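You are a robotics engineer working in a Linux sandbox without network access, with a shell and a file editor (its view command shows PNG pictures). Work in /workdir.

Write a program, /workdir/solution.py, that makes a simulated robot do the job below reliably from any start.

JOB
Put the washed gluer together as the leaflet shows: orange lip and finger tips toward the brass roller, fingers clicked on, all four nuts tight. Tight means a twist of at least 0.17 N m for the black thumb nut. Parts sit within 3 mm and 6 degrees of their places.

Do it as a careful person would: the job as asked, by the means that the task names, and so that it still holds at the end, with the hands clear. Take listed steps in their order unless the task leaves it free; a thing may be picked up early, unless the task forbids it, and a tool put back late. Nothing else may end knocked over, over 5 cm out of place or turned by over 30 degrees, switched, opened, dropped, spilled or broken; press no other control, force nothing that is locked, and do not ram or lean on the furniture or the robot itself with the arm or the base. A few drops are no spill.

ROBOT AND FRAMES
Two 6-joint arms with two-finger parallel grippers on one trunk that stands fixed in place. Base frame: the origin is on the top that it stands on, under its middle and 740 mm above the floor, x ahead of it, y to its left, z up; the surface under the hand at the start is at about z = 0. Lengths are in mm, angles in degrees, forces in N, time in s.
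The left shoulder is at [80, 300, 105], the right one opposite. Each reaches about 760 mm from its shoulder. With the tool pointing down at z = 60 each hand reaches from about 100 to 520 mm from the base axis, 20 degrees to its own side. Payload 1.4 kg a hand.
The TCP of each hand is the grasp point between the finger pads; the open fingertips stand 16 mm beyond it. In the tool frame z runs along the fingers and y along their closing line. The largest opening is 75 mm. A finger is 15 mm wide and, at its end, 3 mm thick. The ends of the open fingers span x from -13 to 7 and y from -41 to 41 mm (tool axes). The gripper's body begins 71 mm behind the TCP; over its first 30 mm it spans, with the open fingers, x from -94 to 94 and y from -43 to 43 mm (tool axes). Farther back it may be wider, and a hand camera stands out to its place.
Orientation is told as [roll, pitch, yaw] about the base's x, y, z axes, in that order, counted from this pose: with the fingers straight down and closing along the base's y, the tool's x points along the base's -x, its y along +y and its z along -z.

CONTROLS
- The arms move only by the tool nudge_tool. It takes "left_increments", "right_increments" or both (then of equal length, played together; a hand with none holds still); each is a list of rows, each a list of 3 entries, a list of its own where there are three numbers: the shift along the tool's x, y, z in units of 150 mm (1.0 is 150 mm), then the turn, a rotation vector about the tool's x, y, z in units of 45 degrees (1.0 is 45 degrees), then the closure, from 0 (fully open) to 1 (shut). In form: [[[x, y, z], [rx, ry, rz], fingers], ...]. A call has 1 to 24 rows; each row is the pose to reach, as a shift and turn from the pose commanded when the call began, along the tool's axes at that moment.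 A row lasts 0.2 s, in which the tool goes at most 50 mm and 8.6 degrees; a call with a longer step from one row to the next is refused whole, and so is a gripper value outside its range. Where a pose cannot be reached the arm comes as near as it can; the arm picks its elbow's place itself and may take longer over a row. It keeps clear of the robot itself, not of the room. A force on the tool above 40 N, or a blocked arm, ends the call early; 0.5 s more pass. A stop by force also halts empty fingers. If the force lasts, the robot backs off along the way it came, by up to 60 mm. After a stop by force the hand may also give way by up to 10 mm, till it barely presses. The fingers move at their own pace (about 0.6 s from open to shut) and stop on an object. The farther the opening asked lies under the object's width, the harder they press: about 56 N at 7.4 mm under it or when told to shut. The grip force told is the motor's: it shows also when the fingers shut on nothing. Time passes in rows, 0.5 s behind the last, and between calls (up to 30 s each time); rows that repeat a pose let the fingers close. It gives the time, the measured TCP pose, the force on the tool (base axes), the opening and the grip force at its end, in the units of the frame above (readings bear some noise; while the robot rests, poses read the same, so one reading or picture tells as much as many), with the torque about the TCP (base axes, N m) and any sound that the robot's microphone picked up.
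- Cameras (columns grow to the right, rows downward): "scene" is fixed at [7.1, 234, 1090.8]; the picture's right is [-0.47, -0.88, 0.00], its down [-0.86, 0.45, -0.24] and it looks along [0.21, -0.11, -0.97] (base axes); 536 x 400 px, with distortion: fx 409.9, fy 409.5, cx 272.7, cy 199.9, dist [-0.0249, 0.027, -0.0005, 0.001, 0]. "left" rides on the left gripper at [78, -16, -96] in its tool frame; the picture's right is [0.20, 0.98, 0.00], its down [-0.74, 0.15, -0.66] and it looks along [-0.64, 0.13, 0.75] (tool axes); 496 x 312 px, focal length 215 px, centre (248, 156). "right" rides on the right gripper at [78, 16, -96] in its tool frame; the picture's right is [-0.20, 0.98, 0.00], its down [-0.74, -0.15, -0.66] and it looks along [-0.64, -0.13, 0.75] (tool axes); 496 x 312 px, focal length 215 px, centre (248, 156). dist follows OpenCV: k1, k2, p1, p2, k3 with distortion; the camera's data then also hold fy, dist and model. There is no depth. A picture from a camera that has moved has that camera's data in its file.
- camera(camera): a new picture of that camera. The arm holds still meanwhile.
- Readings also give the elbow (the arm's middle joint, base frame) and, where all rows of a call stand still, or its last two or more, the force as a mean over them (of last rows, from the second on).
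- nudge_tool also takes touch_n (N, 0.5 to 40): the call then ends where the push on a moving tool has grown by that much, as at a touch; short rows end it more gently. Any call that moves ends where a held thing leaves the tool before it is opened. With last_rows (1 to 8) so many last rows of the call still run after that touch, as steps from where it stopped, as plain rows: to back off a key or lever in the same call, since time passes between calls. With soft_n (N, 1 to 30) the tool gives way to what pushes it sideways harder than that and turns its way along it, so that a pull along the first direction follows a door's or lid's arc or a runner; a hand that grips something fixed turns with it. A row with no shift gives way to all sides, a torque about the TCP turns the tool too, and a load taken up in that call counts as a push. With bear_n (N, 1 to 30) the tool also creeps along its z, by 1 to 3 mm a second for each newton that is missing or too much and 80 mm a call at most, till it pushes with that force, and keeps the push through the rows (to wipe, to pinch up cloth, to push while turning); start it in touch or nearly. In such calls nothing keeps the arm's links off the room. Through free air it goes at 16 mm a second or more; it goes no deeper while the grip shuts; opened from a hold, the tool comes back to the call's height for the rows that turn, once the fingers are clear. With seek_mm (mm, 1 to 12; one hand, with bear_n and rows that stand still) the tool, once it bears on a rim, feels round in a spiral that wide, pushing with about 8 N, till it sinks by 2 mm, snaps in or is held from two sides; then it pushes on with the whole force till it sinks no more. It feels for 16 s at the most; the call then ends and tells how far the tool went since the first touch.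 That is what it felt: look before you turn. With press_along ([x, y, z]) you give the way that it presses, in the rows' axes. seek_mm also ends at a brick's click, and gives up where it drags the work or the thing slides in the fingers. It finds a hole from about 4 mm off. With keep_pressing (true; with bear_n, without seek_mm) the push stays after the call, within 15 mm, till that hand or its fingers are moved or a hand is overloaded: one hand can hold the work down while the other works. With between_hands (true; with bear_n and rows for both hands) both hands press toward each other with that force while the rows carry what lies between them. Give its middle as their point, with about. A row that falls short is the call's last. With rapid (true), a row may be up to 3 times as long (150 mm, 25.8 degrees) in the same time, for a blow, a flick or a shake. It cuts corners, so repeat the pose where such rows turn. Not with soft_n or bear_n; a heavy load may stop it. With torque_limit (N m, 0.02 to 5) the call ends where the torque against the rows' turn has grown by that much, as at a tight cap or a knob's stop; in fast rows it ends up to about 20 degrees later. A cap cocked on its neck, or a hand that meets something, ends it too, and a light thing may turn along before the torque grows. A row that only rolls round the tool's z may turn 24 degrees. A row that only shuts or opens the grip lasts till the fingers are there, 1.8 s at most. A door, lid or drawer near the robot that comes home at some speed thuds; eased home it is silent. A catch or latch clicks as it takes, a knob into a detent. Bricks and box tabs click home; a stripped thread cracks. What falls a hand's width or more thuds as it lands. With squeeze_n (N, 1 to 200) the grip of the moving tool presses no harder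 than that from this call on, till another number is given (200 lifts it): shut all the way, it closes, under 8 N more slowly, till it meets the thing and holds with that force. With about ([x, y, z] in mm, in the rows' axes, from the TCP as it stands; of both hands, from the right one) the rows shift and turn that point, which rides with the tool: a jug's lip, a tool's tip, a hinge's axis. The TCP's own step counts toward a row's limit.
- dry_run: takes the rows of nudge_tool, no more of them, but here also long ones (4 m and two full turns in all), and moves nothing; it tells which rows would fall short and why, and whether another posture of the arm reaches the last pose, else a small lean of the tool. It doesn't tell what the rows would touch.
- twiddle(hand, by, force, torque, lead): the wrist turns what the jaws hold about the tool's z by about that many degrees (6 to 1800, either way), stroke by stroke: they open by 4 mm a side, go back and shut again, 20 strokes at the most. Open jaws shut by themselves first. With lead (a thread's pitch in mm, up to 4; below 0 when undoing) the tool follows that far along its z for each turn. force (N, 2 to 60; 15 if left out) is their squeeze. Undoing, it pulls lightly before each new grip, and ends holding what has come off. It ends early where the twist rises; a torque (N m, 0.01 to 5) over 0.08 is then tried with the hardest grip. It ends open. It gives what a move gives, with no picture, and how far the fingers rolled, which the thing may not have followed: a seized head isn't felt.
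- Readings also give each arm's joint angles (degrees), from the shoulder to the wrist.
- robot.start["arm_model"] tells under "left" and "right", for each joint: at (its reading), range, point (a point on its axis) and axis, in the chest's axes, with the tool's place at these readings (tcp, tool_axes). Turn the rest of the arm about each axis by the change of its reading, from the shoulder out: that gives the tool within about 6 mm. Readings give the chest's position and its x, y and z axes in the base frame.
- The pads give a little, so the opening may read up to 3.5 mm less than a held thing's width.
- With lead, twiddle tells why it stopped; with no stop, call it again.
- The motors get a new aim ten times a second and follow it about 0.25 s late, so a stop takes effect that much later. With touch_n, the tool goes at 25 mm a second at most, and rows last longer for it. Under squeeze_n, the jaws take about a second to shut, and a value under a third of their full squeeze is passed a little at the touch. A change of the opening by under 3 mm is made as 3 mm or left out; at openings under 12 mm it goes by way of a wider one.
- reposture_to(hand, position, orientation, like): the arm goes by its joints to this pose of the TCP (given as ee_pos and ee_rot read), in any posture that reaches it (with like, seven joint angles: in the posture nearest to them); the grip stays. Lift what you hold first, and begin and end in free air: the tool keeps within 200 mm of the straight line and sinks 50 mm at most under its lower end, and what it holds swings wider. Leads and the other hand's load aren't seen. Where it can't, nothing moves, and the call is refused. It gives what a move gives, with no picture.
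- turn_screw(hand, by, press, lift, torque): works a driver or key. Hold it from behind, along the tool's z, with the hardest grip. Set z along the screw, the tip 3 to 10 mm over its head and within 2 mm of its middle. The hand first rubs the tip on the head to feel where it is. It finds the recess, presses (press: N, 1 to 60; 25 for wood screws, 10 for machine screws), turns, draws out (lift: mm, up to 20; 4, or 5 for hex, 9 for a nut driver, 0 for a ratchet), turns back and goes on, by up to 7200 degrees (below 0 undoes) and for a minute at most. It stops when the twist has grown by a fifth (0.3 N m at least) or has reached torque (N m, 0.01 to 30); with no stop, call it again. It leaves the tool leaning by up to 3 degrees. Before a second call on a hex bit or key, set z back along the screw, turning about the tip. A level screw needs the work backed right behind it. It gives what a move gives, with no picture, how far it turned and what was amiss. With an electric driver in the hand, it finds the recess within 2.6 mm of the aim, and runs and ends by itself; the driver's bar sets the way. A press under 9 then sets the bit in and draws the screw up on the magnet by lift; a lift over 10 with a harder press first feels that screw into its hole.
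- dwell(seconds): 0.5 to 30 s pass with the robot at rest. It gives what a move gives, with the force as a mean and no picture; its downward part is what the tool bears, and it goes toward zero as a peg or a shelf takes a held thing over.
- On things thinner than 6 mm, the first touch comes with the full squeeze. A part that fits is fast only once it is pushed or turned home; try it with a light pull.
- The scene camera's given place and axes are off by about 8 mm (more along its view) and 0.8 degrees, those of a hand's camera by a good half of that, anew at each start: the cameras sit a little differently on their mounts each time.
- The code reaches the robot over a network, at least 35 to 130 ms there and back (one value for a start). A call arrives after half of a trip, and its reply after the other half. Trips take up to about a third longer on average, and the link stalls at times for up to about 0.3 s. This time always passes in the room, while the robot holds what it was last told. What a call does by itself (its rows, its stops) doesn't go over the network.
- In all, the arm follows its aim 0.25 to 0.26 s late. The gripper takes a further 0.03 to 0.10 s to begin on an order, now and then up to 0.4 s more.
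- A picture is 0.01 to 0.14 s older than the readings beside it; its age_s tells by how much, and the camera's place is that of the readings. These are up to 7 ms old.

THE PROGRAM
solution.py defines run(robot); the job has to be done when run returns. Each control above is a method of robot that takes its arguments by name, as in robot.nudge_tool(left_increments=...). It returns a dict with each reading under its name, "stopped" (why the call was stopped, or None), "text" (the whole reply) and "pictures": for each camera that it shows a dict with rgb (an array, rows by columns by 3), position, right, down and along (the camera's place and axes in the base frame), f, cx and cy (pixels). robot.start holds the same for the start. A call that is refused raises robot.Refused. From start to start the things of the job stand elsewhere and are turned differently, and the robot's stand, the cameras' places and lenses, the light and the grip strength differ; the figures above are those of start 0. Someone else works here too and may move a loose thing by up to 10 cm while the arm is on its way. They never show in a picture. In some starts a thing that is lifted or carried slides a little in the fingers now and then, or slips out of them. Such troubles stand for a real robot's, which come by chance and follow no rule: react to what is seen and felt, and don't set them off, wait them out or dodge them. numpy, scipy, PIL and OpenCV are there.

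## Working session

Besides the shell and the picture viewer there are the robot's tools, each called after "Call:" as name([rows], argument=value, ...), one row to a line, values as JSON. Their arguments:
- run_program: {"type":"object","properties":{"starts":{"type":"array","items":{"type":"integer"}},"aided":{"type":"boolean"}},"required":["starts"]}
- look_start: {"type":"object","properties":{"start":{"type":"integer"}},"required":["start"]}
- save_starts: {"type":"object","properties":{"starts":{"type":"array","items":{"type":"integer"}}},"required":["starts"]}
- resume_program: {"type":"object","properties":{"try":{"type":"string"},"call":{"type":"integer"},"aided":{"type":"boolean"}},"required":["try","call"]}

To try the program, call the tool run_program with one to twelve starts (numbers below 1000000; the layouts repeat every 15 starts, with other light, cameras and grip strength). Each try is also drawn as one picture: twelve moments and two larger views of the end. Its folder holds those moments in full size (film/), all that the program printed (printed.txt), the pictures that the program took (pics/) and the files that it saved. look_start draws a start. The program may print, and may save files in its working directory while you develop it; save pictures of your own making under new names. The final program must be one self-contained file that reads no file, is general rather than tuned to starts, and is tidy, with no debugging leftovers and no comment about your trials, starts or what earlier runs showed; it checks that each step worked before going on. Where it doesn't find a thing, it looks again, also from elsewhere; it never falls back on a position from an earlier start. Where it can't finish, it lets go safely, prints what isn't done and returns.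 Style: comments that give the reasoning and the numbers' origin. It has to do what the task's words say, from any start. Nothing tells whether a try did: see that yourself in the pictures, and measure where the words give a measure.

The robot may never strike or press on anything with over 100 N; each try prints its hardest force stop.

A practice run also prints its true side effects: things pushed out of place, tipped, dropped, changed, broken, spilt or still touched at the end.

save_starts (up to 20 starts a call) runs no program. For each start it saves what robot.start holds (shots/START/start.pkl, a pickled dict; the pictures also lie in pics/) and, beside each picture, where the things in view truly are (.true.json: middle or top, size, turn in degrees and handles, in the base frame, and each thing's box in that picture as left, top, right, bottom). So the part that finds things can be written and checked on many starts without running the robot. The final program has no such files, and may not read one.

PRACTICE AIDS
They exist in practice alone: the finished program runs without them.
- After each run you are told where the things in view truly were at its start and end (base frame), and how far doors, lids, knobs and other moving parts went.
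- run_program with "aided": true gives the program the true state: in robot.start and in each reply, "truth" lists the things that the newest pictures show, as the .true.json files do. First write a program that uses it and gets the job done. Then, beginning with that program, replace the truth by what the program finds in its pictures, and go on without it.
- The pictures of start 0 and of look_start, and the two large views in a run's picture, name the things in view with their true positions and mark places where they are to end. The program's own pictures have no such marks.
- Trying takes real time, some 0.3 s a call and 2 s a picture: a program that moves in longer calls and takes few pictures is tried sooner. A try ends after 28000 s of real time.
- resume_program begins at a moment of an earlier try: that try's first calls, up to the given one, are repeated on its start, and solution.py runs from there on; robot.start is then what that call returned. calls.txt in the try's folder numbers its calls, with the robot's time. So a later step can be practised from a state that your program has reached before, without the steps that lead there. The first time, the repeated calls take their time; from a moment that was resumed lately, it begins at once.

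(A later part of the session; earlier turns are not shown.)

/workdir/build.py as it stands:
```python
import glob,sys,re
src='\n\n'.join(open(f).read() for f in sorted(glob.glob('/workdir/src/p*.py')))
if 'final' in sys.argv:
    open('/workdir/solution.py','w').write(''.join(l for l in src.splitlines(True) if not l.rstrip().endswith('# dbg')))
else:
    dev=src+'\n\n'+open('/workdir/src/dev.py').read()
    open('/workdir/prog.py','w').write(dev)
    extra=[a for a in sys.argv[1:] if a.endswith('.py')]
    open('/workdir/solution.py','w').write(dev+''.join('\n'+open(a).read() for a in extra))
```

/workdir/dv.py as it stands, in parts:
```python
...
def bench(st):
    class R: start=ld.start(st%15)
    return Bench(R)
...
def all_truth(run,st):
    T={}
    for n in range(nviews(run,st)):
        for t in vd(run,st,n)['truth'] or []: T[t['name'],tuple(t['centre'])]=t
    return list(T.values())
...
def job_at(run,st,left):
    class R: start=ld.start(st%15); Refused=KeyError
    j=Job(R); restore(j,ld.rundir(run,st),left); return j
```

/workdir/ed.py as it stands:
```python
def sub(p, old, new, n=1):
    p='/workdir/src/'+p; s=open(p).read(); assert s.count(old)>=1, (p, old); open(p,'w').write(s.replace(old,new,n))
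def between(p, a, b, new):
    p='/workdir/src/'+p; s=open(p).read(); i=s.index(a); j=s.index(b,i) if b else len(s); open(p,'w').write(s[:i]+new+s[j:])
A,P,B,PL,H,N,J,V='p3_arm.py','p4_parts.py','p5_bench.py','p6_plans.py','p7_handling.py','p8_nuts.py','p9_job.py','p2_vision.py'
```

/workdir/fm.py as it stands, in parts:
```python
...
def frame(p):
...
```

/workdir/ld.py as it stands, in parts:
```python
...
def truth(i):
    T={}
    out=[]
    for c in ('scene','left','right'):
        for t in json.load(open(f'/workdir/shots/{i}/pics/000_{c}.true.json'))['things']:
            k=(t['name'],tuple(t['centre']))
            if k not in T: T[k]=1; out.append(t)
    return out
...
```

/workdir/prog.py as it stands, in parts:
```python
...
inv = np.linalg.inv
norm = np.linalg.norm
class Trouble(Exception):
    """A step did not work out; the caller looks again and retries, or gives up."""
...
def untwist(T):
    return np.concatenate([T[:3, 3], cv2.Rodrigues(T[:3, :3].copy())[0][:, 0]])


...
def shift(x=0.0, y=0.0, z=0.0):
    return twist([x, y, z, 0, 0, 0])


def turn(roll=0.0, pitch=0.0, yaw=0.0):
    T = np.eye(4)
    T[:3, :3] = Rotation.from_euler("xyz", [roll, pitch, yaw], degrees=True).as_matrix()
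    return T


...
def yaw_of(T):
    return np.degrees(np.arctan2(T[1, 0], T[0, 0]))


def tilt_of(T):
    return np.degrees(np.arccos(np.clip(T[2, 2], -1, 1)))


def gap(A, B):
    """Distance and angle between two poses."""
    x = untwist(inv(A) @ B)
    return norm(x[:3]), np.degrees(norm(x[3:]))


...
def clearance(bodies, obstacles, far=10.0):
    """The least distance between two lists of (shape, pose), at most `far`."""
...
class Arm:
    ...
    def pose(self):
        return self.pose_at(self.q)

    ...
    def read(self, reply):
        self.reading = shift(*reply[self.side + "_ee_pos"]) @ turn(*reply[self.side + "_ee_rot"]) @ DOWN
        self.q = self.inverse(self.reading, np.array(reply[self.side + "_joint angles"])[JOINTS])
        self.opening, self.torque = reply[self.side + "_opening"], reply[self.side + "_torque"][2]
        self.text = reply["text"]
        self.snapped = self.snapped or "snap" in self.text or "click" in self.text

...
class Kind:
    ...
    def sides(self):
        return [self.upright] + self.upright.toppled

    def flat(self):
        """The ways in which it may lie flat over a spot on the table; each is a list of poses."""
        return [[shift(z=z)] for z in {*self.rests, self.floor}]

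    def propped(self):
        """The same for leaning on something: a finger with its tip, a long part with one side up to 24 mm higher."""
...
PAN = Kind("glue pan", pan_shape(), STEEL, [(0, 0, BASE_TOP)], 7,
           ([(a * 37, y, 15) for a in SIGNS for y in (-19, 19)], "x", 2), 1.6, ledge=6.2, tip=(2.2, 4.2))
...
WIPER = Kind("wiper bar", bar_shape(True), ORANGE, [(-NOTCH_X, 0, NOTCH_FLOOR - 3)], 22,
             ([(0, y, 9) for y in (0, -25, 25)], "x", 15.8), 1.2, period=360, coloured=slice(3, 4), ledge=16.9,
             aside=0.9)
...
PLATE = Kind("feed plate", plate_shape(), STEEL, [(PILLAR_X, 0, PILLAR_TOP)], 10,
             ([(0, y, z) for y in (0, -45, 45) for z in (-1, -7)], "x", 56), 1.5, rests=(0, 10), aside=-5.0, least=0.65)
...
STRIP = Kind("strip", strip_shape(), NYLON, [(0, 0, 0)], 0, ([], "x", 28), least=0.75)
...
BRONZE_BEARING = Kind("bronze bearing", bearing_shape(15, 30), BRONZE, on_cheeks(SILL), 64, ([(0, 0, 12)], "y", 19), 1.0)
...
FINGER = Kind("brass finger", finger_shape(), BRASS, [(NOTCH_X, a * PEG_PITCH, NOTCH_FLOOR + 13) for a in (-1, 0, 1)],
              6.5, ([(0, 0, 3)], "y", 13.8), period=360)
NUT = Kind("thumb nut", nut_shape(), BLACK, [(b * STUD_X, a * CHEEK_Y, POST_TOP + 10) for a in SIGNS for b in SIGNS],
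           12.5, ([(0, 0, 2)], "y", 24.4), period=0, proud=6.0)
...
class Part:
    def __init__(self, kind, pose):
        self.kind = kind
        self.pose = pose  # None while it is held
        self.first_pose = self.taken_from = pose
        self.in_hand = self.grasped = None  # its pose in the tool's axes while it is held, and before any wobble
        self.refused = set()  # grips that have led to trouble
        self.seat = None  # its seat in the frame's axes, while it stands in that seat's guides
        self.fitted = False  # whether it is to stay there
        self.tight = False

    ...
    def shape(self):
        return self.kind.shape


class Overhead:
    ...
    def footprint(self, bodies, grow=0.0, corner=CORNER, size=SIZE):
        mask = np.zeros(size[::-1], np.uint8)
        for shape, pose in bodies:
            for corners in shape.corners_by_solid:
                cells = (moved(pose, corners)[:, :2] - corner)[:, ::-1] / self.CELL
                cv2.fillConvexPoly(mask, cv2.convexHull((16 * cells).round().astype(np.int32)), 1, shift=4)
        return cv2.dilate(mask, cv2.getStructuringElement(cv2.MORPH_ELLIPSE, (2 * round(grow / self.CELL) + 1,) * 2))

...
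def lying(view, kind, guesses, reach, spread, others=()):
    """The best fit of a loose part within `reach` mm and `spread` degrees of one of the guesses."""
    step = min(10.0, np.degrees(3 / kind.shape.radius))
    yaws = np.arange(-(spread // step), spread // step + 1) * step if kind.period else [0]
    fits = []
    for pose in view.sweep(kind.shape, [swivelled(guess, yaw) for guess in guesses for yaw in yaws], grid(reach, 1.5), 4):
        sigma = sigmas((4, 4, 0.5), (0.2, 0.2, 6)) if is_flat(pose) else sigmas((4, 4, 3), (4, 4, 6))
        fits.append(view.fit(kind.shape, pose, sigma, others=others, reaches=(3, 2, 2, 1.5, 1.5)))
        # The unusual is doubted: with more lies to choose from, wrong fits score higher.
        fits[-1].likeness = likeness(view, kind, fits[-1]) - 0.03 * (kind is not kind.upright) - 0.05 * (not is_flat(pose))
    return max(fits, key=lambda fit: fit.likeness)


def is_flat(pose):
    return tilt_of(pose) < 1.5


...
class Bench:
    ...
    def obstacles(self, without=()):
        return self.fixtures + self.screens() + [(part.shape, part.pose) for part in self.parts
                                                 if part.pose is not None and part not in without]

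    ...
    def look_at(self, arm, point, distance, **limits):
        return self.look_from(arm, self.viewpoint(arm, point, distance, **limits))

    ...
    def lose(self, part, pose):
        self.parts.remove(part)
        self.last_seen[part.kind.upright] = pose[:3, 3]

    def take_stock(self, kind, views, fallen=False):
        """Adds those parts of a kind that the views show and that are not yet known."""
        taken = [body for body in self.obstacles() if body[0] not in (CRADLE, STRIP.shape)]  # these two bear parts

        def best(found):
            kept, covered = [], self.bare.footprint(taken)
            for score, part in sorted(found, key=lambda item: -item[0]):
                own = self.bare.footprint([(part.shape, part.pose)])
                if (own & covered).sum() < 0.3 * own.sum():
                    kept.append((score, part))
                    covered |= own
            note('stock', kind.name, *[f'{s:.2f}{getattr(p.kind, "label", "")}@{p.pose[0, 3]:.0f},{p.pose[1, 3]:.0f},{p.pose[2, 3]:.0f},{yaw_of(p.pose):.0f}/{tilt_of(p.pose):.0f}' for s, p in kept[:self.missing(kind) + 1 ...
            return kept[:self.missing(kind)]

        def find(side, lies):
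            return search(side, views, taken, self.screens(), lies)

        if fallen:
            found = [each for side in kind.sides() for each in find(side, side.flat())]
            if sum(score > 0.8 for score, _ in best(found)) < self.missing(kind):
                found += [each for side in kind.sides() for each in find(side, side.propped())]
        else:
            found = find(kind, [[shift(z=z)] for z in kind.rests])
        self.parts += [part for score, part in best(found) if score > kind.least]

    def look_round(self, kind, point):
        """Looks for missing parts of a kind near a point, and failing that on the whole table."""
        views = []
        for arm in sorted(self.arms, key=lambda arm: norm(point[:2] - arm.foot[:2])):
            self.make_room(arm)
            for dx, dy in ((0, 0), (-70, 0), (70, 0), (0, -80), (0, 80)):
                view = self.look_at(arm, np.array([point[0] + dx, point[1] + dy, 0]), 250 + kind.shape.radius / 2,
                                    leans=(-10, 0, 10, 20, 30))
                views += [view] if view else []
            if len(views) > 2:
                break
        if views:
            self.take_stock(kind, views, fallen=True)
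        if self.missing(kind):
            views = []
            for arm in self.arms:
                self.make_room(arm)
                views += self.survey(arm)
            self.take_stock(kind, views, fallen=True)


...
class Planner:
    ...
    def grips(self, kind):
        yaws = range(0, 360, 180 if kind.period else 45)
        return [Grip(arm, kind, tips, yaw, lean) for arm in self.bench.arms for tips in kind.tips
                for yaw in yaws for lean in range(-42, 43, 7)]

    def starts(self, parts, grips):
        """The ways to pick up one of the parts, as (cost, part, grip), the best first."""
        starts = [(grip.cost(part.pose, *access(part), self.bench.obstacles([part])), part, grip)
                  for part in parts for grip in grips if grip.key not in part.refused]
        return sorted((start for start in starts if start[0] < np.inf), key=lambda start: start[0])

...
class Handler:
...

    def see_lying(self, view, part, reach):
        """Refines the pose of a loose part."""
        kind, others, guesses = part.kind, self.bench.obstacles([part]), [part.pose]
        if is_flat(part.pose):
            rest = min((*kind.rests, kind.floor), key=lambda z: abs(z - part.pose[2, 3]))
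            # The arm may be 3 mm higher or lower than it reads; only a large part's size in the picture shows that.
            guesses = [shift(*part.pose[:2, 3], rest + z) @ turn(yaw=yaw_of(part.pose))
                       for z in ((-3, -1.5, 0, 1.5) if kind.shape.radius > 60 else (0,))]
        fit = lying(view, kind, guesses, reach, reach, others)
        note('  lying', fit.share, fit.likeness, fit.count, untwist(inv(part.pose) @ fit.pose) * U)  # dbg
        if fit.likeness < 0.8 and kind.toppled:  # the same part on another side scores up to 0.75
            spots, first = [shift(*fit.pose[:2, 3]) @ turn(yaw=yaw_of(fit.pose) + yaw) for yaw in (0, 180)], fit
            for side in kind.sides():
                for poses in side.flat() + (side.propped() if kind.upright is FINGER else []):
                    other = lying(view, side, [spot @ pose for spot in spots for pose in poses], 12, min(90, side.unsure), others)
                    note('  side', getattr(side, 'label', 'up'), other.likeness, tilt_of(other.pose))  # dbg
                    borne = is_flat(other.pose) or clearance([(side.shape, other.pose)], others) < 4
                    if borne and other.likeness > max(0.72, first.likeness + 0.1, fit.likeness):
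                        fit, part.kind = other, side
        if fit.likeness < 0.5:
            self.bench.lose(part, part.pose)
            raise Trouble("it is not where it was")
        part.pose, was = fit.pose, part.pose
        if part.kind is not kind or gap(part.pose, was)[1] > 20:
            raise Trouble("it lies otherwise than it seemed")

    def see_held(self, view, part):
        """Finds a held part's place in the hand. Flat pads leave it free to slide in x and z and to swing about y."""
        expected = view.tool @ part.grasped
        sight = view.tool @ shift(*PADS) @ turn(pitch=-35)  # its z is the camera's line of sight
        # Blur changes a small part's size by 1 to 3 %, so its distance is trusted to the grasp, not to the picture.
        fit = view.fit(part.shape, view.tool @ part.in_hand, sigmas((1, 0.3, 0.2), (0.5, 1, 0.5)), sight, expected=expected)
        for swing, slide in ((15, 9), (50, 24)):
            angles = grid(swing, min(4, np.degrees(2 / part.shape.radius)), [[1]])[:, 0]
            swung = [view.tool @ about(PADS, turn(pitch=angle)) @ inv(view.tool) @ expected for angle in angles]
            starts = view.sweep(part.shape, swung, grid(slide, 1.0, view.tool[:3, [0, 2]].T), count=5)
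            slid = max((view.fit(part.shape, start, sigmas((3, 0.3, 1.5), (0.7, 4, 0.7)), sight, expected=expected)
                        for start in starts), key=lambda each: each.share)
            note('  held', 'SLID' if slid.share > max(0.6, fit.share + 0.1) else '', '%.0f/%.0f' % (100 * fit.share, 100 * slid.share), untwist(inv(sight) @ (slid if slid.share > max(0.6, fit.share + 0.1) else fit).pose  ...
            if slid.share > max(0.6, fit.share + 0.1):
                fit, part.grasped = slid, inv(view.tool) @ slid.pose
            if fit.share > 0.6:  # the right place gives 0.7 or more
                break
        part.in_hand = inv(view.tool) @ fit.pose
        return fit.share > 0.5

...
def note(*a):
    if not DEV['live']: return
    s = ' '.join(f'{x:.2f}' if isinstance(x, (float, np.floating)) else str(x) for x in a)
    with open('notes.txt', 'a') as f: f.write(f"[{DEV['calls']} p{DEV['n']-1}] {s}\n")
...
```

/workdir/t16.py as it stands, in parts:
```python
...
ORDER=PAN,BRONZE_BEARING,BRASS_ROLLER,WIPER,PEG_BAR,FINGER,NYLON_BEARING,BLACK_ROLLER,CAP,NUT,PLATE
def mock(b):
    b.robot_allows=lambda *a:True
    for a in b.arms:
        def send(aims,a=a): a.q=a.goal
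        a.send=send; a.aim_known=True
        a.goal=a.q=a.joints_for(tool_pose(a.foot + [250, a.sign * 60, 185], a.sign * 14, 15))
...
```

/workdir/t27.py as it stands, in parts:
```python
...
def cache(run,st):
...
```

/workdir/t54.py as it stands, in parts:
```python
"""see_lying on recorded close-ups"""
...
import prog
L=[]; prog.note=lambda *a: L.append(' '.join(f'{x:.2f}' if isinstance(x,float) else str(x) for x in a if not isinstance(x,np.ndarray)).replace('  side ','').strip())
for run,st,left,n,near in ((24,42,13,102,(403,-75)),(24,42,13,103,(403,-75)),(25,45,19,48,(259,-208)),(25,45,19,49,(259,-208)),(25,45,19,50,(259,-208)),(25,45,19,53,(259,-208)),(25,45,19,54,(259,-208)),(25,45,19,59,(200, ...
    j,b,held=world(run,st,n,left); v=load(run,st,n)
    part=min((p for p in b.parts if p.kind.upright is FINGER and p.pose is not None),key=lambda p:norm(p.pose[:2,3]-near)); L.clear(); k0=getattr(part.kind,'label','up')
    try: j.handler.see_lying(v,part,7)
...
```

View /workdir/v/a.png

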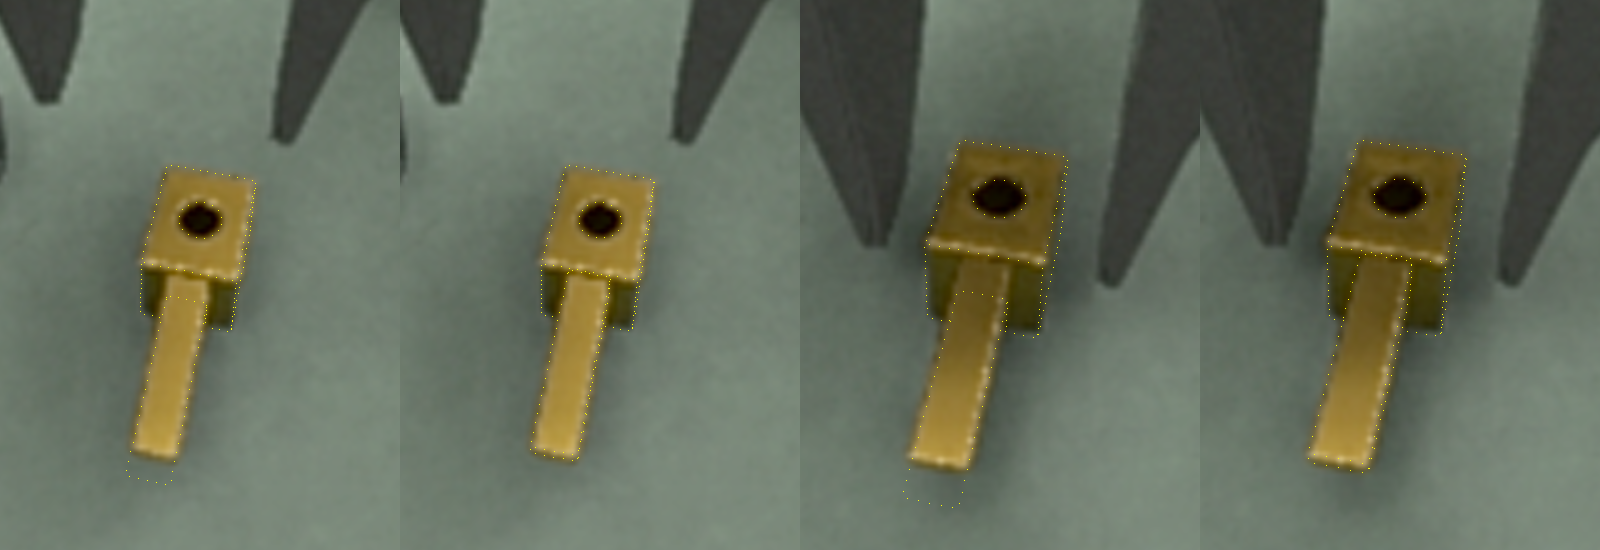

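```bash
cd /workdir && export OMP_NUM_THREADS=1 OPENBLAS_NUM_THREADS=1 && python3 - <<'EOF'
from ed import *
between(H,"    def see_lying(self","    def see_held(",'''    def see_lying(self, view, part, reach):
        """Refines the pose of a loose part."""
        kind, before, others, guesses = part.kind, part.pose, self.bench.obstacles([part]), [part.pose]
        if is_flat(part.pose):
            rest = min((*kind.rests, kind.floor), key=lambda z: abs(z - part.pose[2, 3]))
            # The arm may be 3 mm higher or lower than it reads; only a large part's size in the picture shows that.
            guesses = [shift(*part.pose[:2, 3], rest + z) @ turn(yaw=yaw_of(part.pose))
                       for z in ((-3, -1.5, 0, 1.5) if kind.shape.radius > 60 else (0,))]
        fit = lying(view, kind, guesses, 12 if part.fallen else reach, reach, others)
        note('  lying', fit.share, fit.likeness, fit.count, untwist(inv(part.pose) @ fit.pose) * U)  # dbg
        if kind.toppled and (part.fallen or fit.likeness < 0.6):
            # Its sides look much alike: from close by, the right one wins by 0.06 or more.
            bar = max(0.7, fit.likeness + 0.04)
            spots = [shift(*fit.pose[:2, 3]) @ turn(yaw=yaw_of(fit.pose) + yaw) for yaw in (0, 180)]
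            for side in kind.sides():
                for poses in side.flat() + (side.propped() if kind.upright is FINGER else []):
                    other = lying(view, side, [spot @ pose for spot in spots for pose in poses], 12, min(90, side.unsure), others)
                    note('  side', getattr(side, 'label', 'up'), other.likeness, tilt_of(other.pose)) if other.likeness > bar - 0.15 else None  # dbg
                    if other.likeness > bar and (is_flat(other.pose) or clearance([(side.shape, other.pose)], others) < 4):
                        fit, part.kind, bar = other, side, other.likeness
        if fit.likeness < 0.5:
            self.bench.lose(part, part.pose)
            raise Trouble("it is not where it was")
        part.pose = fit.pose
        if part.kind is not kind or gap(part.pose, before)[1] > 20:
            raise Trouble("it lies otherwise than it seemed")

''')
sub(P,"        # The unusual is doubted: with more lies to choose from, wrong fits score higher.\n","        # Free to tilt, a wrong fit scores higher.\n")
sub(P," - 0.03 * (kind is not kind.upright)","")
sub(P,"        self.refused = set()","        self.fallen = False  # whether it has gone missing once, so that it may lie on any side\n        self.refused = set()")
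sub(B,"        self.parts += [part for score, part in best(found) if score > kind.least]\n","        for score, part in best(found):\n            if score > kind.least:\n                part.fallen = fallen\n                self.parts.append(part)\n")
sub(B,'''            for dx, dy in ((0, 0), (-70, 0), (70, 0), (0, -80), (0, 80)):
                view = self.look_at(arm, np.array([point[0] + dx, point[1] + dy, 0]), 250 + kind.shape.radius / 2,
                                    leans=(-10, 0, 10, 20, 30))''','''            for dx, dy, yaw in ((0, 0, 0), (0, 0, 70), (0, 0, -70), (-70, 0, 0), (70, 0, 0), (0, -80, 0), (0, 80, 0)):
                view = self.look_at(arm, np.array([point[0] + dx, point[1] + dy, 0]), 250 + kind.shape.radius / 2,
                                    yaws=(yaw,) if yaw else (0, 45, -45, 90, -90), leans=(-10, 0, 10, 20, 30))''')
s=open('t54.py').read().replace("L.clear();","L.clear(); part.fallen=True;").replace("(24,42,13,103,(403,-75)),","(24,42,13,103,(403,-75)),(24,42,13,106,(140,20)),(24,42,13,107,(140,20)),"); open('t54.py','w').write(s)
EOF
python3 build.py; python3 t54.py; (timeout 1500 python3 t16.py 15 > /tmp/t16a.txt 2>&1 &) ; sed -n '/peg bar.*tumble/,$p' runs/025_start49/notes.txt | grep -v "side\|stock" | sed -n 1,52p | cut -c1-130
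```

```text
42 102 up -> up 0 lying 0.80 0.80 132|up 0.87 0.04|up 0.82 10.74|(180, 0) 0.81 0.04|(180, 0) 0.79 10.65
42 103 up -> up 11 lying 0.66 0.66 130|up 0.74 0.03|up 0.82 11.49|(-90, 0) 0.72 0.06|(180, 0) 0.69 11.36
42 106 up -> up 0 lying 0.92 0.92 183|up 0.93 0.06|up 0.86 6.46|(180, 0) 0.96 0.08|(180, 0) 0.92 2.17
42 107 up -> (180, 0) 0 lying 0.79 0.79 182|up 0.79 0.03|up 0.73 10.92|(180, 0) 0.83 0.06|(180, 0) 0.84 5.27|T
45 48 (-90, 0) -> (-90, 0) 31 lying 0.85 0.85 134|up 0.79 0.08|(90, 0) 0.82 0.08|(-90, 0) 0.85 0.08|(-90, 0) 0.94 31.11|T
45 49 (90, 0) -> (-90, 0) 26 lying 0.66 0.66 136|up 0.58 0.03|up 0.62 29.18|(90, 0) 0.68 0.02|(90, 0) 0.64 39.83|(-90, 0) 0.69 0.05|(-90, 0) 0.81 26.19|T
45 50 (90, 0) -> (-90, 0) 13 lying 0.73 0.73 132|up 0.66 0.02|up 0.76 19.87|(90, 0) 0.73 0.03|(90, 0) 0.75 12.16|(-90, 0) 0.74 0.02|(-90, 0) 0.84 12.72|(180, 0) 0.69 11.94|T
45 53 (90, 0) -> (-90, 0) 36 lying 0.66 0.66 111|up 0.67 0.03|up 0.73 34.89|(90, 0) 0.74 0.05|(90, 0) 0.63 41.47|(-90, 0) 0.76 0.05|(-90, 0) 0.91 36.05|T
45 54 (90, 0) -> (-90, 0) 32 lying 0.61 0.61 104|up 0.65 32.67|(90, 0) 0.58 0.01|(-90, 0) 0.57 0.01|(-90, 0) 0.79 32.14|T
45 59 (90, 0) -> (0, 90) 0 lying 0.42 0.36 182|up 0.56 8.66|(90, 0) 0.60 0.06|(90, 0) 0.57 8.15|(-90, 0) 0.67 0.02|(-90, 0) 0.59 7.91|(180, 0) 0.60 0.03|(0, 90) 0.94 0.17|T
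45 60 (0, 90) -> (0, 90) 0 lying 0.65 0.65 242|(90, 0) 0.62 0.06|(-90, 0) 0.58 0.07|(0, 90) 0.83 0.14
[271 p74] == peg bar ('right', (0, -20, 8), 180, 0) False tumble (0, 90) [ 380.   -400.      6.55    9.6   -54.42   18.43]
[275 p75]   lying 0.91 0.91 170 [-1.32 -5.07 -3.08  0.02  0.04  0.04]
[276 p75]    go 0 [ 0.01 -0.36 -0.73] 0.14 [-0.    0.01 -0.01  0.01 -0.02  0.  ]
[277 p76]   lying 0.74 0.74 168 [-0.18 -0.79  1.37  0.04  0.01 -0.02]
[278 p76]   at grasp [-0.49  0.62 -0.45]
[279 p76]   closed 15.50 [ 0.03  0.34 -0.41] 51.20
[281 p76]    go 1 [-0.34  0.08 -0.25] 1.49 [-0.02  0.03 -0.04  0.01 -0.02  0.  ]
[281 p76]   lifted 1.49 15.50
[282 p77]   held SLID 65/96 [ 2.93 -0.48 -0.39 -0.36 -3.03 -0.17]
[284 p77] STOP right stopped in row 4 (right hand): the held thing left the tool; the commanded pose is now the measured one []
[284 p77] TROUBLE stopped in row 4 (right hand): the held thing left the tool; the commanded pose is now the measured one
[299 p81] == peg bar ('right', (0, -20, 8), 180, 0) False tumble (0, 90) [ 380.   -400.      6.55    9.6   -54.42   18.43]
[303 p82]   lying 0.86 0.86 183 [-1.06 -6.   -3.02 -0.03  0.03  0.24]
[308 p82]    go 4 [-1.03  0.42 -0.38] -0.32 [-0.02  0.   -0.08 -0.05  0.   -0.02]
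[309 p83]   lying 0.82 0.82 173 [-0.48  0.1   0.23 -0.11  0.01 -0.07]
[310 p83]   at grasp [0.   0.51 0.25]
[311 p83]   closed 15.50 [-0.29  0.6  -0.25] 50.60
[312 p83] STOP right stopped in row 5 (right hand): the held thing left the tool; the commanded pose is now the measured one []
[312 p83] TROUBLE stopped in row 5 (right hand): the held thing left the tool; the commanded pose is now the measured one
[327 p87] == peg bar ('right', (0, -20, 8), 180, 0) False tumble (0, 90) [ 380.   -400.      6.55    9.6   -54.42   18.43]
[331 p88]   lying 0.93 0.93 171 [-0.29 -3.47 -1.58 -0.04  0.03  0.11]
[335 p88]    go 3 [-0.46  0.37  0.06] -0.33 [-0.02 -0.02 -0.05 -0.04 -0.01 -0.01]
[336 p89]   lying 0.83 0.83 171 [-0.44  0.38 -1.46 -0.02 -0.    0.05]
[337 p89]   at grasp [-0.24  0.01  1.17]
[338 p89]   closed 15.50 [-0.34  0.21  0.76] 50.70
[339 p89]    go 0 [-0.97  0.25  0.45] 1.43 [-0.02 -0.   -0.06 -0.04 -0.01  0.01]
[339 p89]   lifted 1.43 15.50
[340 p90]   held SLID 86/97 [-0.3  -0.36 -0.59 -0.44 -2.66 -0.27]
[344 p91]   held  89/92 [ 0.21  0.12  0.13 -0.14 -0.22 -0.04]
[349 p91]    go 4 [ 7.3  -9.45 13.91] -0.50 [ 0.13  1.5  -0.19  1.5  -1.5   0.79]
[350 p91] TROUBLE the hand is held up
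[356 p92]   held  86/86 [ 0.03 -0.06  0.03 -0.23 -0.56  0.05]
[357 p92]    go 0 [-0.75  0.23  0.46] 1.43 [-0.    0.01 -0.01  0.   -0.01 -0.  ]
[358 p92]   down [ 1.03 -0.42  6.1 ]
[360 p92]   released [-0.41  0.09  0.38]
[361 p92] == peg bar ('right', (0, 20, 8), 180, 0) False tumble (0, 90) [ 380.   -360.      6.55   19.17  -52.68   36.83]
[365 p93]   lying 0.89 0.89 204 [ 1.09  1.11  2.75 -0.08 -0.02 -0.43]
[366 p93]    go 0 [-0.48 -0.02 -0.35] 0.02 [ 0.   -0.   -0.   -0.   -0.01  0.01]
[367 p94]   lying 0.87 0.87 215 [-0.01  0.28  1.01  0.18  0.03 -0.14]
[368 p94]   at grasp [0.02 0.1  0.17]
[369 p94]   closed 15.50 [-0.46 -0.02 -0.24] 50.90
[370 p94]    go 0 [-0.53  0.1  -0.21] 1.52 [ 0.01 -0.   -0.01 -0.01  0.    0.04]
[370 p94]   lifted 1.52 15.50
[371 p95]   held SLID 75/93 [ 1.96 -0.25  3.96 -0.54 -2.05 -0.49]
[374 p96]   held  92/95 [-0.14 -0.11  0.11  0.09 -0.51  0.19]
[375 p96]    go 0 [0.2  0.66 0.42] 1.47 [ 0.01  0.01 -0.03  0.02 -0.   -0.01]
[376 p96]   down [ 1.29 -1.    3.02]
[378 p96]   released [-0.34  0.01 -0.21]
[396 p101] == peg bar ('right', (0, 20, 8), 180, 0) False tumble (0, 90) [ 380.   -360.      6.55   19.17  -52.68   36.83]
[400 p102]   lying 0.88 0.88 212 [ 0.53 -2.47 -0.08 -0.09 -0.02 -0.42]
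[401 p102]    go 0 [-0.44  0.42 -0.31] 0.00 [-0.01 -0.01  0.   -0.01 -0.01 -0.  ]
[402 p103]   lying 0.82 0.82 211 [ 1.41  1.23  1.76  0.16  0.04 -0.01]
```

```bash
cd /workdir && for i in $(seq 56); do [ -s /tmp/t16a.txt ] && break; sleep 10; done; cat /tmp/t16a.txt | cut -c1-260
```

```text
(no output)
```

```bash
cd /workdir && for i in $(seq 56); do [ -s /tmp/t16a.txt ] && break; sleep 10; done; cat /tmp/t16a.txt | cut -c1-260; pgrep -f t16.py | wc -l
```

```text
17 |glue L0 |bronz L7 L14 |brass L7 |wiper R7 |peg R21 (0, 20) |brass R14 R-7>L7 R28>L7 |nylon R0>L7 R14 |black L7 |red L7 R14 |thumb L7 (l7:170) L7 (l0:170) R14 (r21:140) R14 (r14:160) |feed R7  85s
18 |glue L0 |bronz L7 L14 |brass L7 |wiper R7 |peg R14 (0, -35) |brass R14 R21 R-7>L7 |nylon R7>L7 R-7>R7 |black L7 |red L7 R-14>R14 |thumb L7 (l7:170) L7 (l0:170) R14 (r21:140) L14 (r7:160) |feed R7  93s
19 |glue L0 |bronz L7 L14 |brass L7 |wiper R7 |peg R21 (0, -20) |brass R14 R-14>L7 L14>L7 |nylon R0>L7 R14 |black L7 |red L7 R14 |thumb L7 (l7:170) L7 (l0:170) R14 (r21:130) L14 (r7:140) |feed R14>R7  88s
24 |glue L0 |bronz L7 L-14>R14 |brass L7 |wiper R7 |peg R21 (0, -20) |brass R14 R0>L7 R28>L7 |nylon R0>L7 R14 |black L7 |red L7 R-14>R14 |thumb L7 (l7:170) L7 (l0:170) R14 (r21:140) L14 (r7:150) |feed R0>R7  100s
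26 |glue L0 |bronz L7 L0>R14 |brass L7 |wiper R14 |peg R21 (0, -20) |brass R14 R0>L7 R-14>L7 |nylon R0>L7 R14 |black L7 |red L7 R14 |thumb L7 (l14:160) L7 (l0:170) R14 (r21:140) L14 (r14:160) |feed R7  91s
28 |glue L0 |bronz L7 L14 |brass L7 |wiper R7 |peg R21 (0, -20) |brass R14 R21 R0>L7 |nylon R0>L7 R14 |black L7 |red L7 R-21>R14 |thumb L7 (l7:170) L7 (l0:170) R14 (r21:140) L14 (r7:150) |feed R0>R7  92s
29 |glue L0 |bronz L7 L14 |brass L7 |wiper R7 |peg R21 (0, -20) |brass R14 R21 R-14>L7 |nylon R0>L7 R7 |black L7 |red L7 R-28>R14 |thumb L7 (l7:170) L7 (l0:170) R14 (r21:140) R7 (r7:150) |feed R0>R7  92s
15 |glue L0 |bronz L7 L0>R7 |brass L7 |wiper R7 |peg R14 (0, 20) |brass R14 R21 R-14>L7 |nylon R0>L7 R14 |black L7 |red L7 R14 |thumb L14 (l14:140) L7 (l7:170) R14 (r14:130) L14 (r7:170) |feed R7  86s
16 |glue L0 |bronz L7 L-7>R14 |brass L7 |wiper R14 |peg R21 (0, -20) |brass R21 R0>L7 R28>L7 |nylon R0>L7 R14 |black L7 |red L7 R14 |thumb L7 (l7:170) L7 (l0:170) R14 (r21:120) R14 (r14:130) |feed R14  91s
20 |glue L0 |bronz L7 L0>R14 |brass L7 |wiper R7 |peg R21 (0, -20) |brass R14 R0>L7 R-14>L7 |nylon R0>L7 R7 |black L7 |red L7 R14 (-25, 0) |thumb L7 (l7:170) L7 (l0:170) R14 (r21:140) FAIL |feed R0>R7  86s
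21 |glue L0 |bronz L7 L14 |brass L7 |wiper FAIL |peg R21 (0, -20) |brass R14 R21 R14>L0 |nylon R0>L7 R14 |black L7 |red L7 R14 |thumb L7 (l0:170) L7 (l0:170) R14 (r21:140) L14 (r7:150) |feed L7  86s
22 |glue L0 |bronz L7 L14 |brass L7 |wiper R14 |peg R21 (0, 20) |brass R21 R-14>L7 R-7>L7 |nylon R0>L7 R14 |black L7 |red L7 R14 |thumb L7 (l7:170) L7 (l0:170) R14 (r21:120) L14 (r14:140) |feed R0>R7  90s
23 |glue L0 |bronz L7 L-7>R7 |brass L7 |wiper R7 |peg R14 (0, 20) |brass R14 R21 R21>L0 |nylon R0>L7 R7 |black L7 |red L7 R-21>R14 |thumb L7 (l7:170) L7 (l0:170) R14 (r14:140) L14 (r7:170) |feed R0>R7  97s
25 |glue L0 |bronz L7 L14 |brass L7 |wiper R7 |peg R21 (0, -20) |brass R14 R21 R0>L7 |nylon R0>L7 R7 |black L7 |red L7 R-14>R14 |thumb L7 (l7:170) L7 (l0:170) R14 (r21:140) L14 (r7:170) |feed R7  86s
27 |glue L0 |bronz L7 L-14>R14 |brass L7 |wiper R14 |peg R21 (0, -20) |brass R21 R14>L7 R21>L7 |nylon R0>L7 R28>R14 |black L7 |red L7 R-14>R14 |thumb L7 (l7:170) L7 (l0:170) R14 (r21:120) L14 (r14:140) |feed R0>R7  97s
0
```

```bash
cd /workdir && export OMP_NUM_THREADS=1 OPENBLAS_NUM_THREADS=1 && python3 - <<'EOF'
from t16 import *
for run,st,K in ((12,21,(WIPER,PLATE)),(12,20,(NUT,))):
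    b=cache(run,st); mock(b); b.parts.append(Part(STRIP,shift(226,-174))); pl=Planner(b)
    for k in K:
        for p in [p for p in b.parts if p.kind is k]:
            S=pl.starts([p],pl.grips(k)); print(st,k.name,p.pose[:3,3],round(yaw_of(p.pose)),len(S),[(round(c,1),g.key) for c,_,g in S[:3]])
    print([(p.kind.name,p.pose[:2,3].round()) for p in b.parts if norm(p.pose[:2,3]-(230,-170))<110])
EOF
```

```text
21 wiper bar [ 252.38 -190.22   -0.38] -3 0 []
21 feed plate [  82.86 -108.8    -0.48] -2 15 [(np.float64(1.1), ('left', (0, 0, -1), 180, 7)), (np.float64(1.2), ('left', (0, 0, -1), 180, 0)), (np.float64(1.3), ('left', (0, 0, -1), 180, 14))]
[('wiper bar', array([ 252., -190.])), ('strip', array([ 226., -174.]))]
20 thumb nut [201.   157.92  -0.02] 0 66 [(np.float64(0.7), ('left', (0, 0, 2), 270, 0)), (np.float64(0.7), ('left', (0, 0, 2), 225, 0)), (np.float64(0.7), ('left', (0, 0, 2), 45, 0))]
20 thumb nut [179.04 -40.24  -0.04] 0 73 [(np.float64(0.6), ('right', (0, 0, 2), 135, 0)), (np.float64(0.6), ('right', (0, 0, 2), 0, 0)), (np.float64(0.6), ('right', (0, 0, 2), 90, 0))]
20 thumb nut [184.29  93.94  -0.02] 0 80 [(np.float64(0.5), ('left', (0, 0, 2), 0, 0)), (np.float64(0.5), ('left', (0, 0, 2), 270, 0)), (np.float64(0.5), ('left', (0, 0, 2), 225, 0))]
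20 thumb nut [ 80.21 219.79  -0.03] 0 0 []
[('wiper bar', array([ 300., -196.])), ('feed plate', array([ 157., -165.])), ('nylon bearing', array([ 244., -259.])), ('strip', array([ 226., -174.]))]
```

```bash
cd /workdir && export OMP_NUM_THREADS=1 OPENBLAS_NUM_THREADS=1 && python3 - <<'EOF'
from dv import *
print([(t['centre']) for t in ld.truth(5) if 'nut' in t['name']]); print([(t['centre']) for t in all_truth(12,20) if 'nut' in t['name']])
EOF
grep "stock thumb" runs/024_start50/notes.txt; echo; grep -h -A1 "not where it was" runs/02[0-4]_*/notes.txt | grep -h stock | cut -c1-110 | head -0; python3 - <<'EOF'
import glob,re
for f in sorted(glob.glob('/workdir/runs/0[12]*/notes.txt')):
    t=open(f).read()
    for m in re.finditer(r'TROUBLE it is not where it was\n(?:.*\n){0,12}?.*stock ([a-z ]+?) (\d\.\d\d\S*)',t):
        print(f.split('/')[3],m[1],m[2])
EOF
```

```text
[[210.0, 157.0, 7.0], [193.0, 94.0, 7.0], [166.0, 10.0, 7.0], [188.0, -40.0, 7.0]]
[[210.0, 157.0, 7.0], [193.0, 94.0, 7.0], [166.0, 10.0, 7.0], [188.0, -40.0, 7.0]]
[103 p32] stock thumb nut 0.95@186,93,0,0 0.94@160,10,0,0 0.93@181,-40,0,-0 0.93@204,156,0,0 0.24@79,-214,0,0

016_start19 bronze bearing 0.92@211,328,-0,6
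017_start17 bronze bearing 0.96@417,461,-0,3
018_start17 peg bar 0.87@315,-180,-0,175
019_start19 bronze bearing 0.92@159,546,-0,32
021_start31 nylon bearing 0.95@542,-308,0,18
021_start32 brass finger 0.93@223,16,-0,25
021_start35 brass finger 0.95@100,35,-0,28
023_start36 nylon bearing 0.82@166,-109,-0,34
024_start42 bronze bearing 0.87@130,59,-1,38
024_start44 glue pan 0.92@222,261,-0,167
024_start45 bronze bearing 0.94@306,469,-0,2
024_start45 feed plate 0.62@208,29,9,163
024_start48 bronze bearing 0.88@192,358,-0,3
024_start50 bronze bearing 0.96@306,472,-0,-4
025_start36 feed plate 0.91@69,-73,-1,175/0
```

```bash
cd /workdir && export OMP_NUM_THREADS=1 OPENBLAS_NUM_THREADS=1 && cat > t56.py <<'EOF'
"""Monte Carlo: a part moved by up to 10 cm; is there a way to pick it up?"""
from dv import *
import sys
from t16 import mock
RS=[(23,s) for s in (36,37,38,39,40)]+[(24,s) for s in (42,43,44,45,47,48,49,50)]+[(21,31)]
def test(run,st):
    rng=np.random.default_rng(st); j=job_at(run,st,19); b=j.bench; pl=j.planner; mock(b); out=[]
    if not any(p.kind is PLATE and p.pose[2,3]>5 for p in b.parts): b.parts.append(Part(STRIP,shift(222,-175)))
    gone=b.bare.footprint([(e.shape,e.first_pose) for e in b.parts],12); free=cv2.medianBlur(b.bare.bare.astype(np.uint8),5)|gone
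    for k in ORDER:
        parts=[p for p in b.parts if p.kind is k]
        for part in parts if not k.floor else ():
            home=part.pose; n=0
            for i in range(60):
                if n>=(6 if k in (PAN,BRONZE_BEARING) else 2): break
                a=rng.uniform(0,7); r=rng.uniform(40,100)
                T=shift(*home[:2,3]+r*np.array([np.cos(a),np.sin(a)]))@turn(yaw=yaw_of(home)+rng.uniform(-15,15))
                fp=b.bare.footprint([(k.shape,T)])>0
                if not fp.any() or free[fp].mean()<.98 or clearance([(k.shape,T)],b.obstacles([part]))<4: continue
                n+=1; part.pose=T; S=pl.starts([part],pl.grips(k))
                out.append((k.name,st%15,T[:2,3].round(),round(yaw_of(T)),len(S),min([abs(s[2].lean) for s in S]+[99])))
            part.pose=home
        for part,seat in zip(parts,k.seats): part.pose,part.seat,part.fitted=b.frame@seat,seat,True
    return out
if __name__=='__main__':
    from multiprocessing import Pool
    R=sum(Pool(2).starmap(test,RS),[])
    for k in ORDER:
        r=[x for x in R if x[0]==k.name]
        if r: print(k.name,len(r),'none:',sum(x[4]==0 for x in r),'few:',sum(0<x[4]<3 for x in r),' '.join(f'{x[1]}:{x[2][0]:.0f},{x[2][1]:.0f},{x[3]}' for x in r if x[4]==0))
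EOF
time python3 t56.py
```

```text
glue pan 68 none: 0 few: 0 
bronze bearing 168 none: 9 few: 12 6:108,393,-20 6:134,380,-4 8:241,364,26 9:134,355,4 14:261,445,168 3:106,391,7 4:189,475,176 1:150,376,6 1:127,356,157
wiper bar 25 none: 0 few: 0 
peg bar 28 none: 0 few: 0 
brass finger 84 none: 4 few: 3 6:432,-40,75 8:433,-33,100 13:399,-116,90 14:392,-106,89
nylon bearing 56 none: 0 few: 2 
red cap 56 none: 0 few: 1 
thumb nut 112 none: 0 few: 3 
feed plate 28 none: 0 few: 0 
real	3m0.026s
user	5m9.612s
sys	0m0.159s
```

```bash
cd /workdir && export OMP_NUM_THREADS=1 OPENBLAS_NUM_THREADS=1 && grep -n "width\|\.tips\|across\|access(" src/p[4-9]*.py | grep -v "^src/p5" | cut -c1-170
```

```text
src/p4_parts.py:26:    hold: where the fingertips may take it (a list of x, y, z), whether they close along "x" or "y", and its width there
src/p4_parts.py:42:        self.tips, self.across, self.width = hold
src/p4_parts.py:70:        kind.tips, kind.across, kind.width = hold
src/p4_parts.py:216:        """The pose of the leaflet's board: a straight edge of its width with bare table before it."""
src/p6_plans.py:10:def access(part):
src/p6_plans.py:19:        self.arm, self.kind, self.tips, self.lean, self.key = arm, kind, tips, lean, (arm.side, tips, yaw, lean)
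src/p6_plans.py:22:        self.tool = shift(*tips) @ tool_pose((0, 0, corner), yaw + 90 * (kind.across == "x"), lean) @ shift(-1.6, 0, -16)
src/p6_plans.py:24:    def cost(self, pose, rise, gap_width, obstacles):
src/p6_plans.py:31:        opening = min(OPEN, self.kind.width + gap_width)
src/p6_plans.py:41:        off_centre = (2 * norm(self.tips[:2]) / self.kind.shape.radius) ** 2
src/p6_plans.py:64:        return [Grip(arm, kind, tips, yaw, lean) for arm in self.bench.arms for tips in kind.tips
src/p6_plans.py:69:        starts = [(grip.cost(part.pose, *access(part), self.bench.obstacles([part])), part, grip)
src/p6_plans.py:85:            deep = [start for start in starts if start[2].tips[2] < -5]
src/p6_plans.py:115:        final_grips = [grip for grip in final_grips if grip.tips[2] + grip.kind.floor > -5][:3]
src/p6_plans.py:136:            next_grips = [grip for grip in grips if lowest(hand_bodies(kind.tumble @ grip.tool, kind.width)[2:]) > 2]
src/p6_plans.py:165:                    and clearance(hand_bodies(tool, part.kind.width + RELEASE_GAP), obstacles) > 0):
src/p6_plans.py:177:                            and clearance(hand_bodies(tool, NUT.width + STROKE_GAP), obstacles) > 2)
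src/p7_handling.py:139:        hover, gap_width = access(part)
src/p7_handling.py:142:        arm.set_grip(kind.width + gap_width)
src/p7_handling.py:150:        if not kind.width - 4 < arm.opening < kind.width + 3:
src/p7_handling.py:174:        arm.set_grip(part.kind.width + RELEASE_GAP)
src/p7_handling.py:370:            if "left the tool" in arm.stop or abs(arm.opening - part.kind.width) > 4:
src/p8_nuts.py:36:        arm.set_grip(NUT.width + STROKE_GAP)
src/p8_nuts.py:58:        if abs(arm.opening - NUT.width) > 4:
src/p8_nuts.py:66:        arm.set_grip(NUT.width + STROKE_GAP)
```

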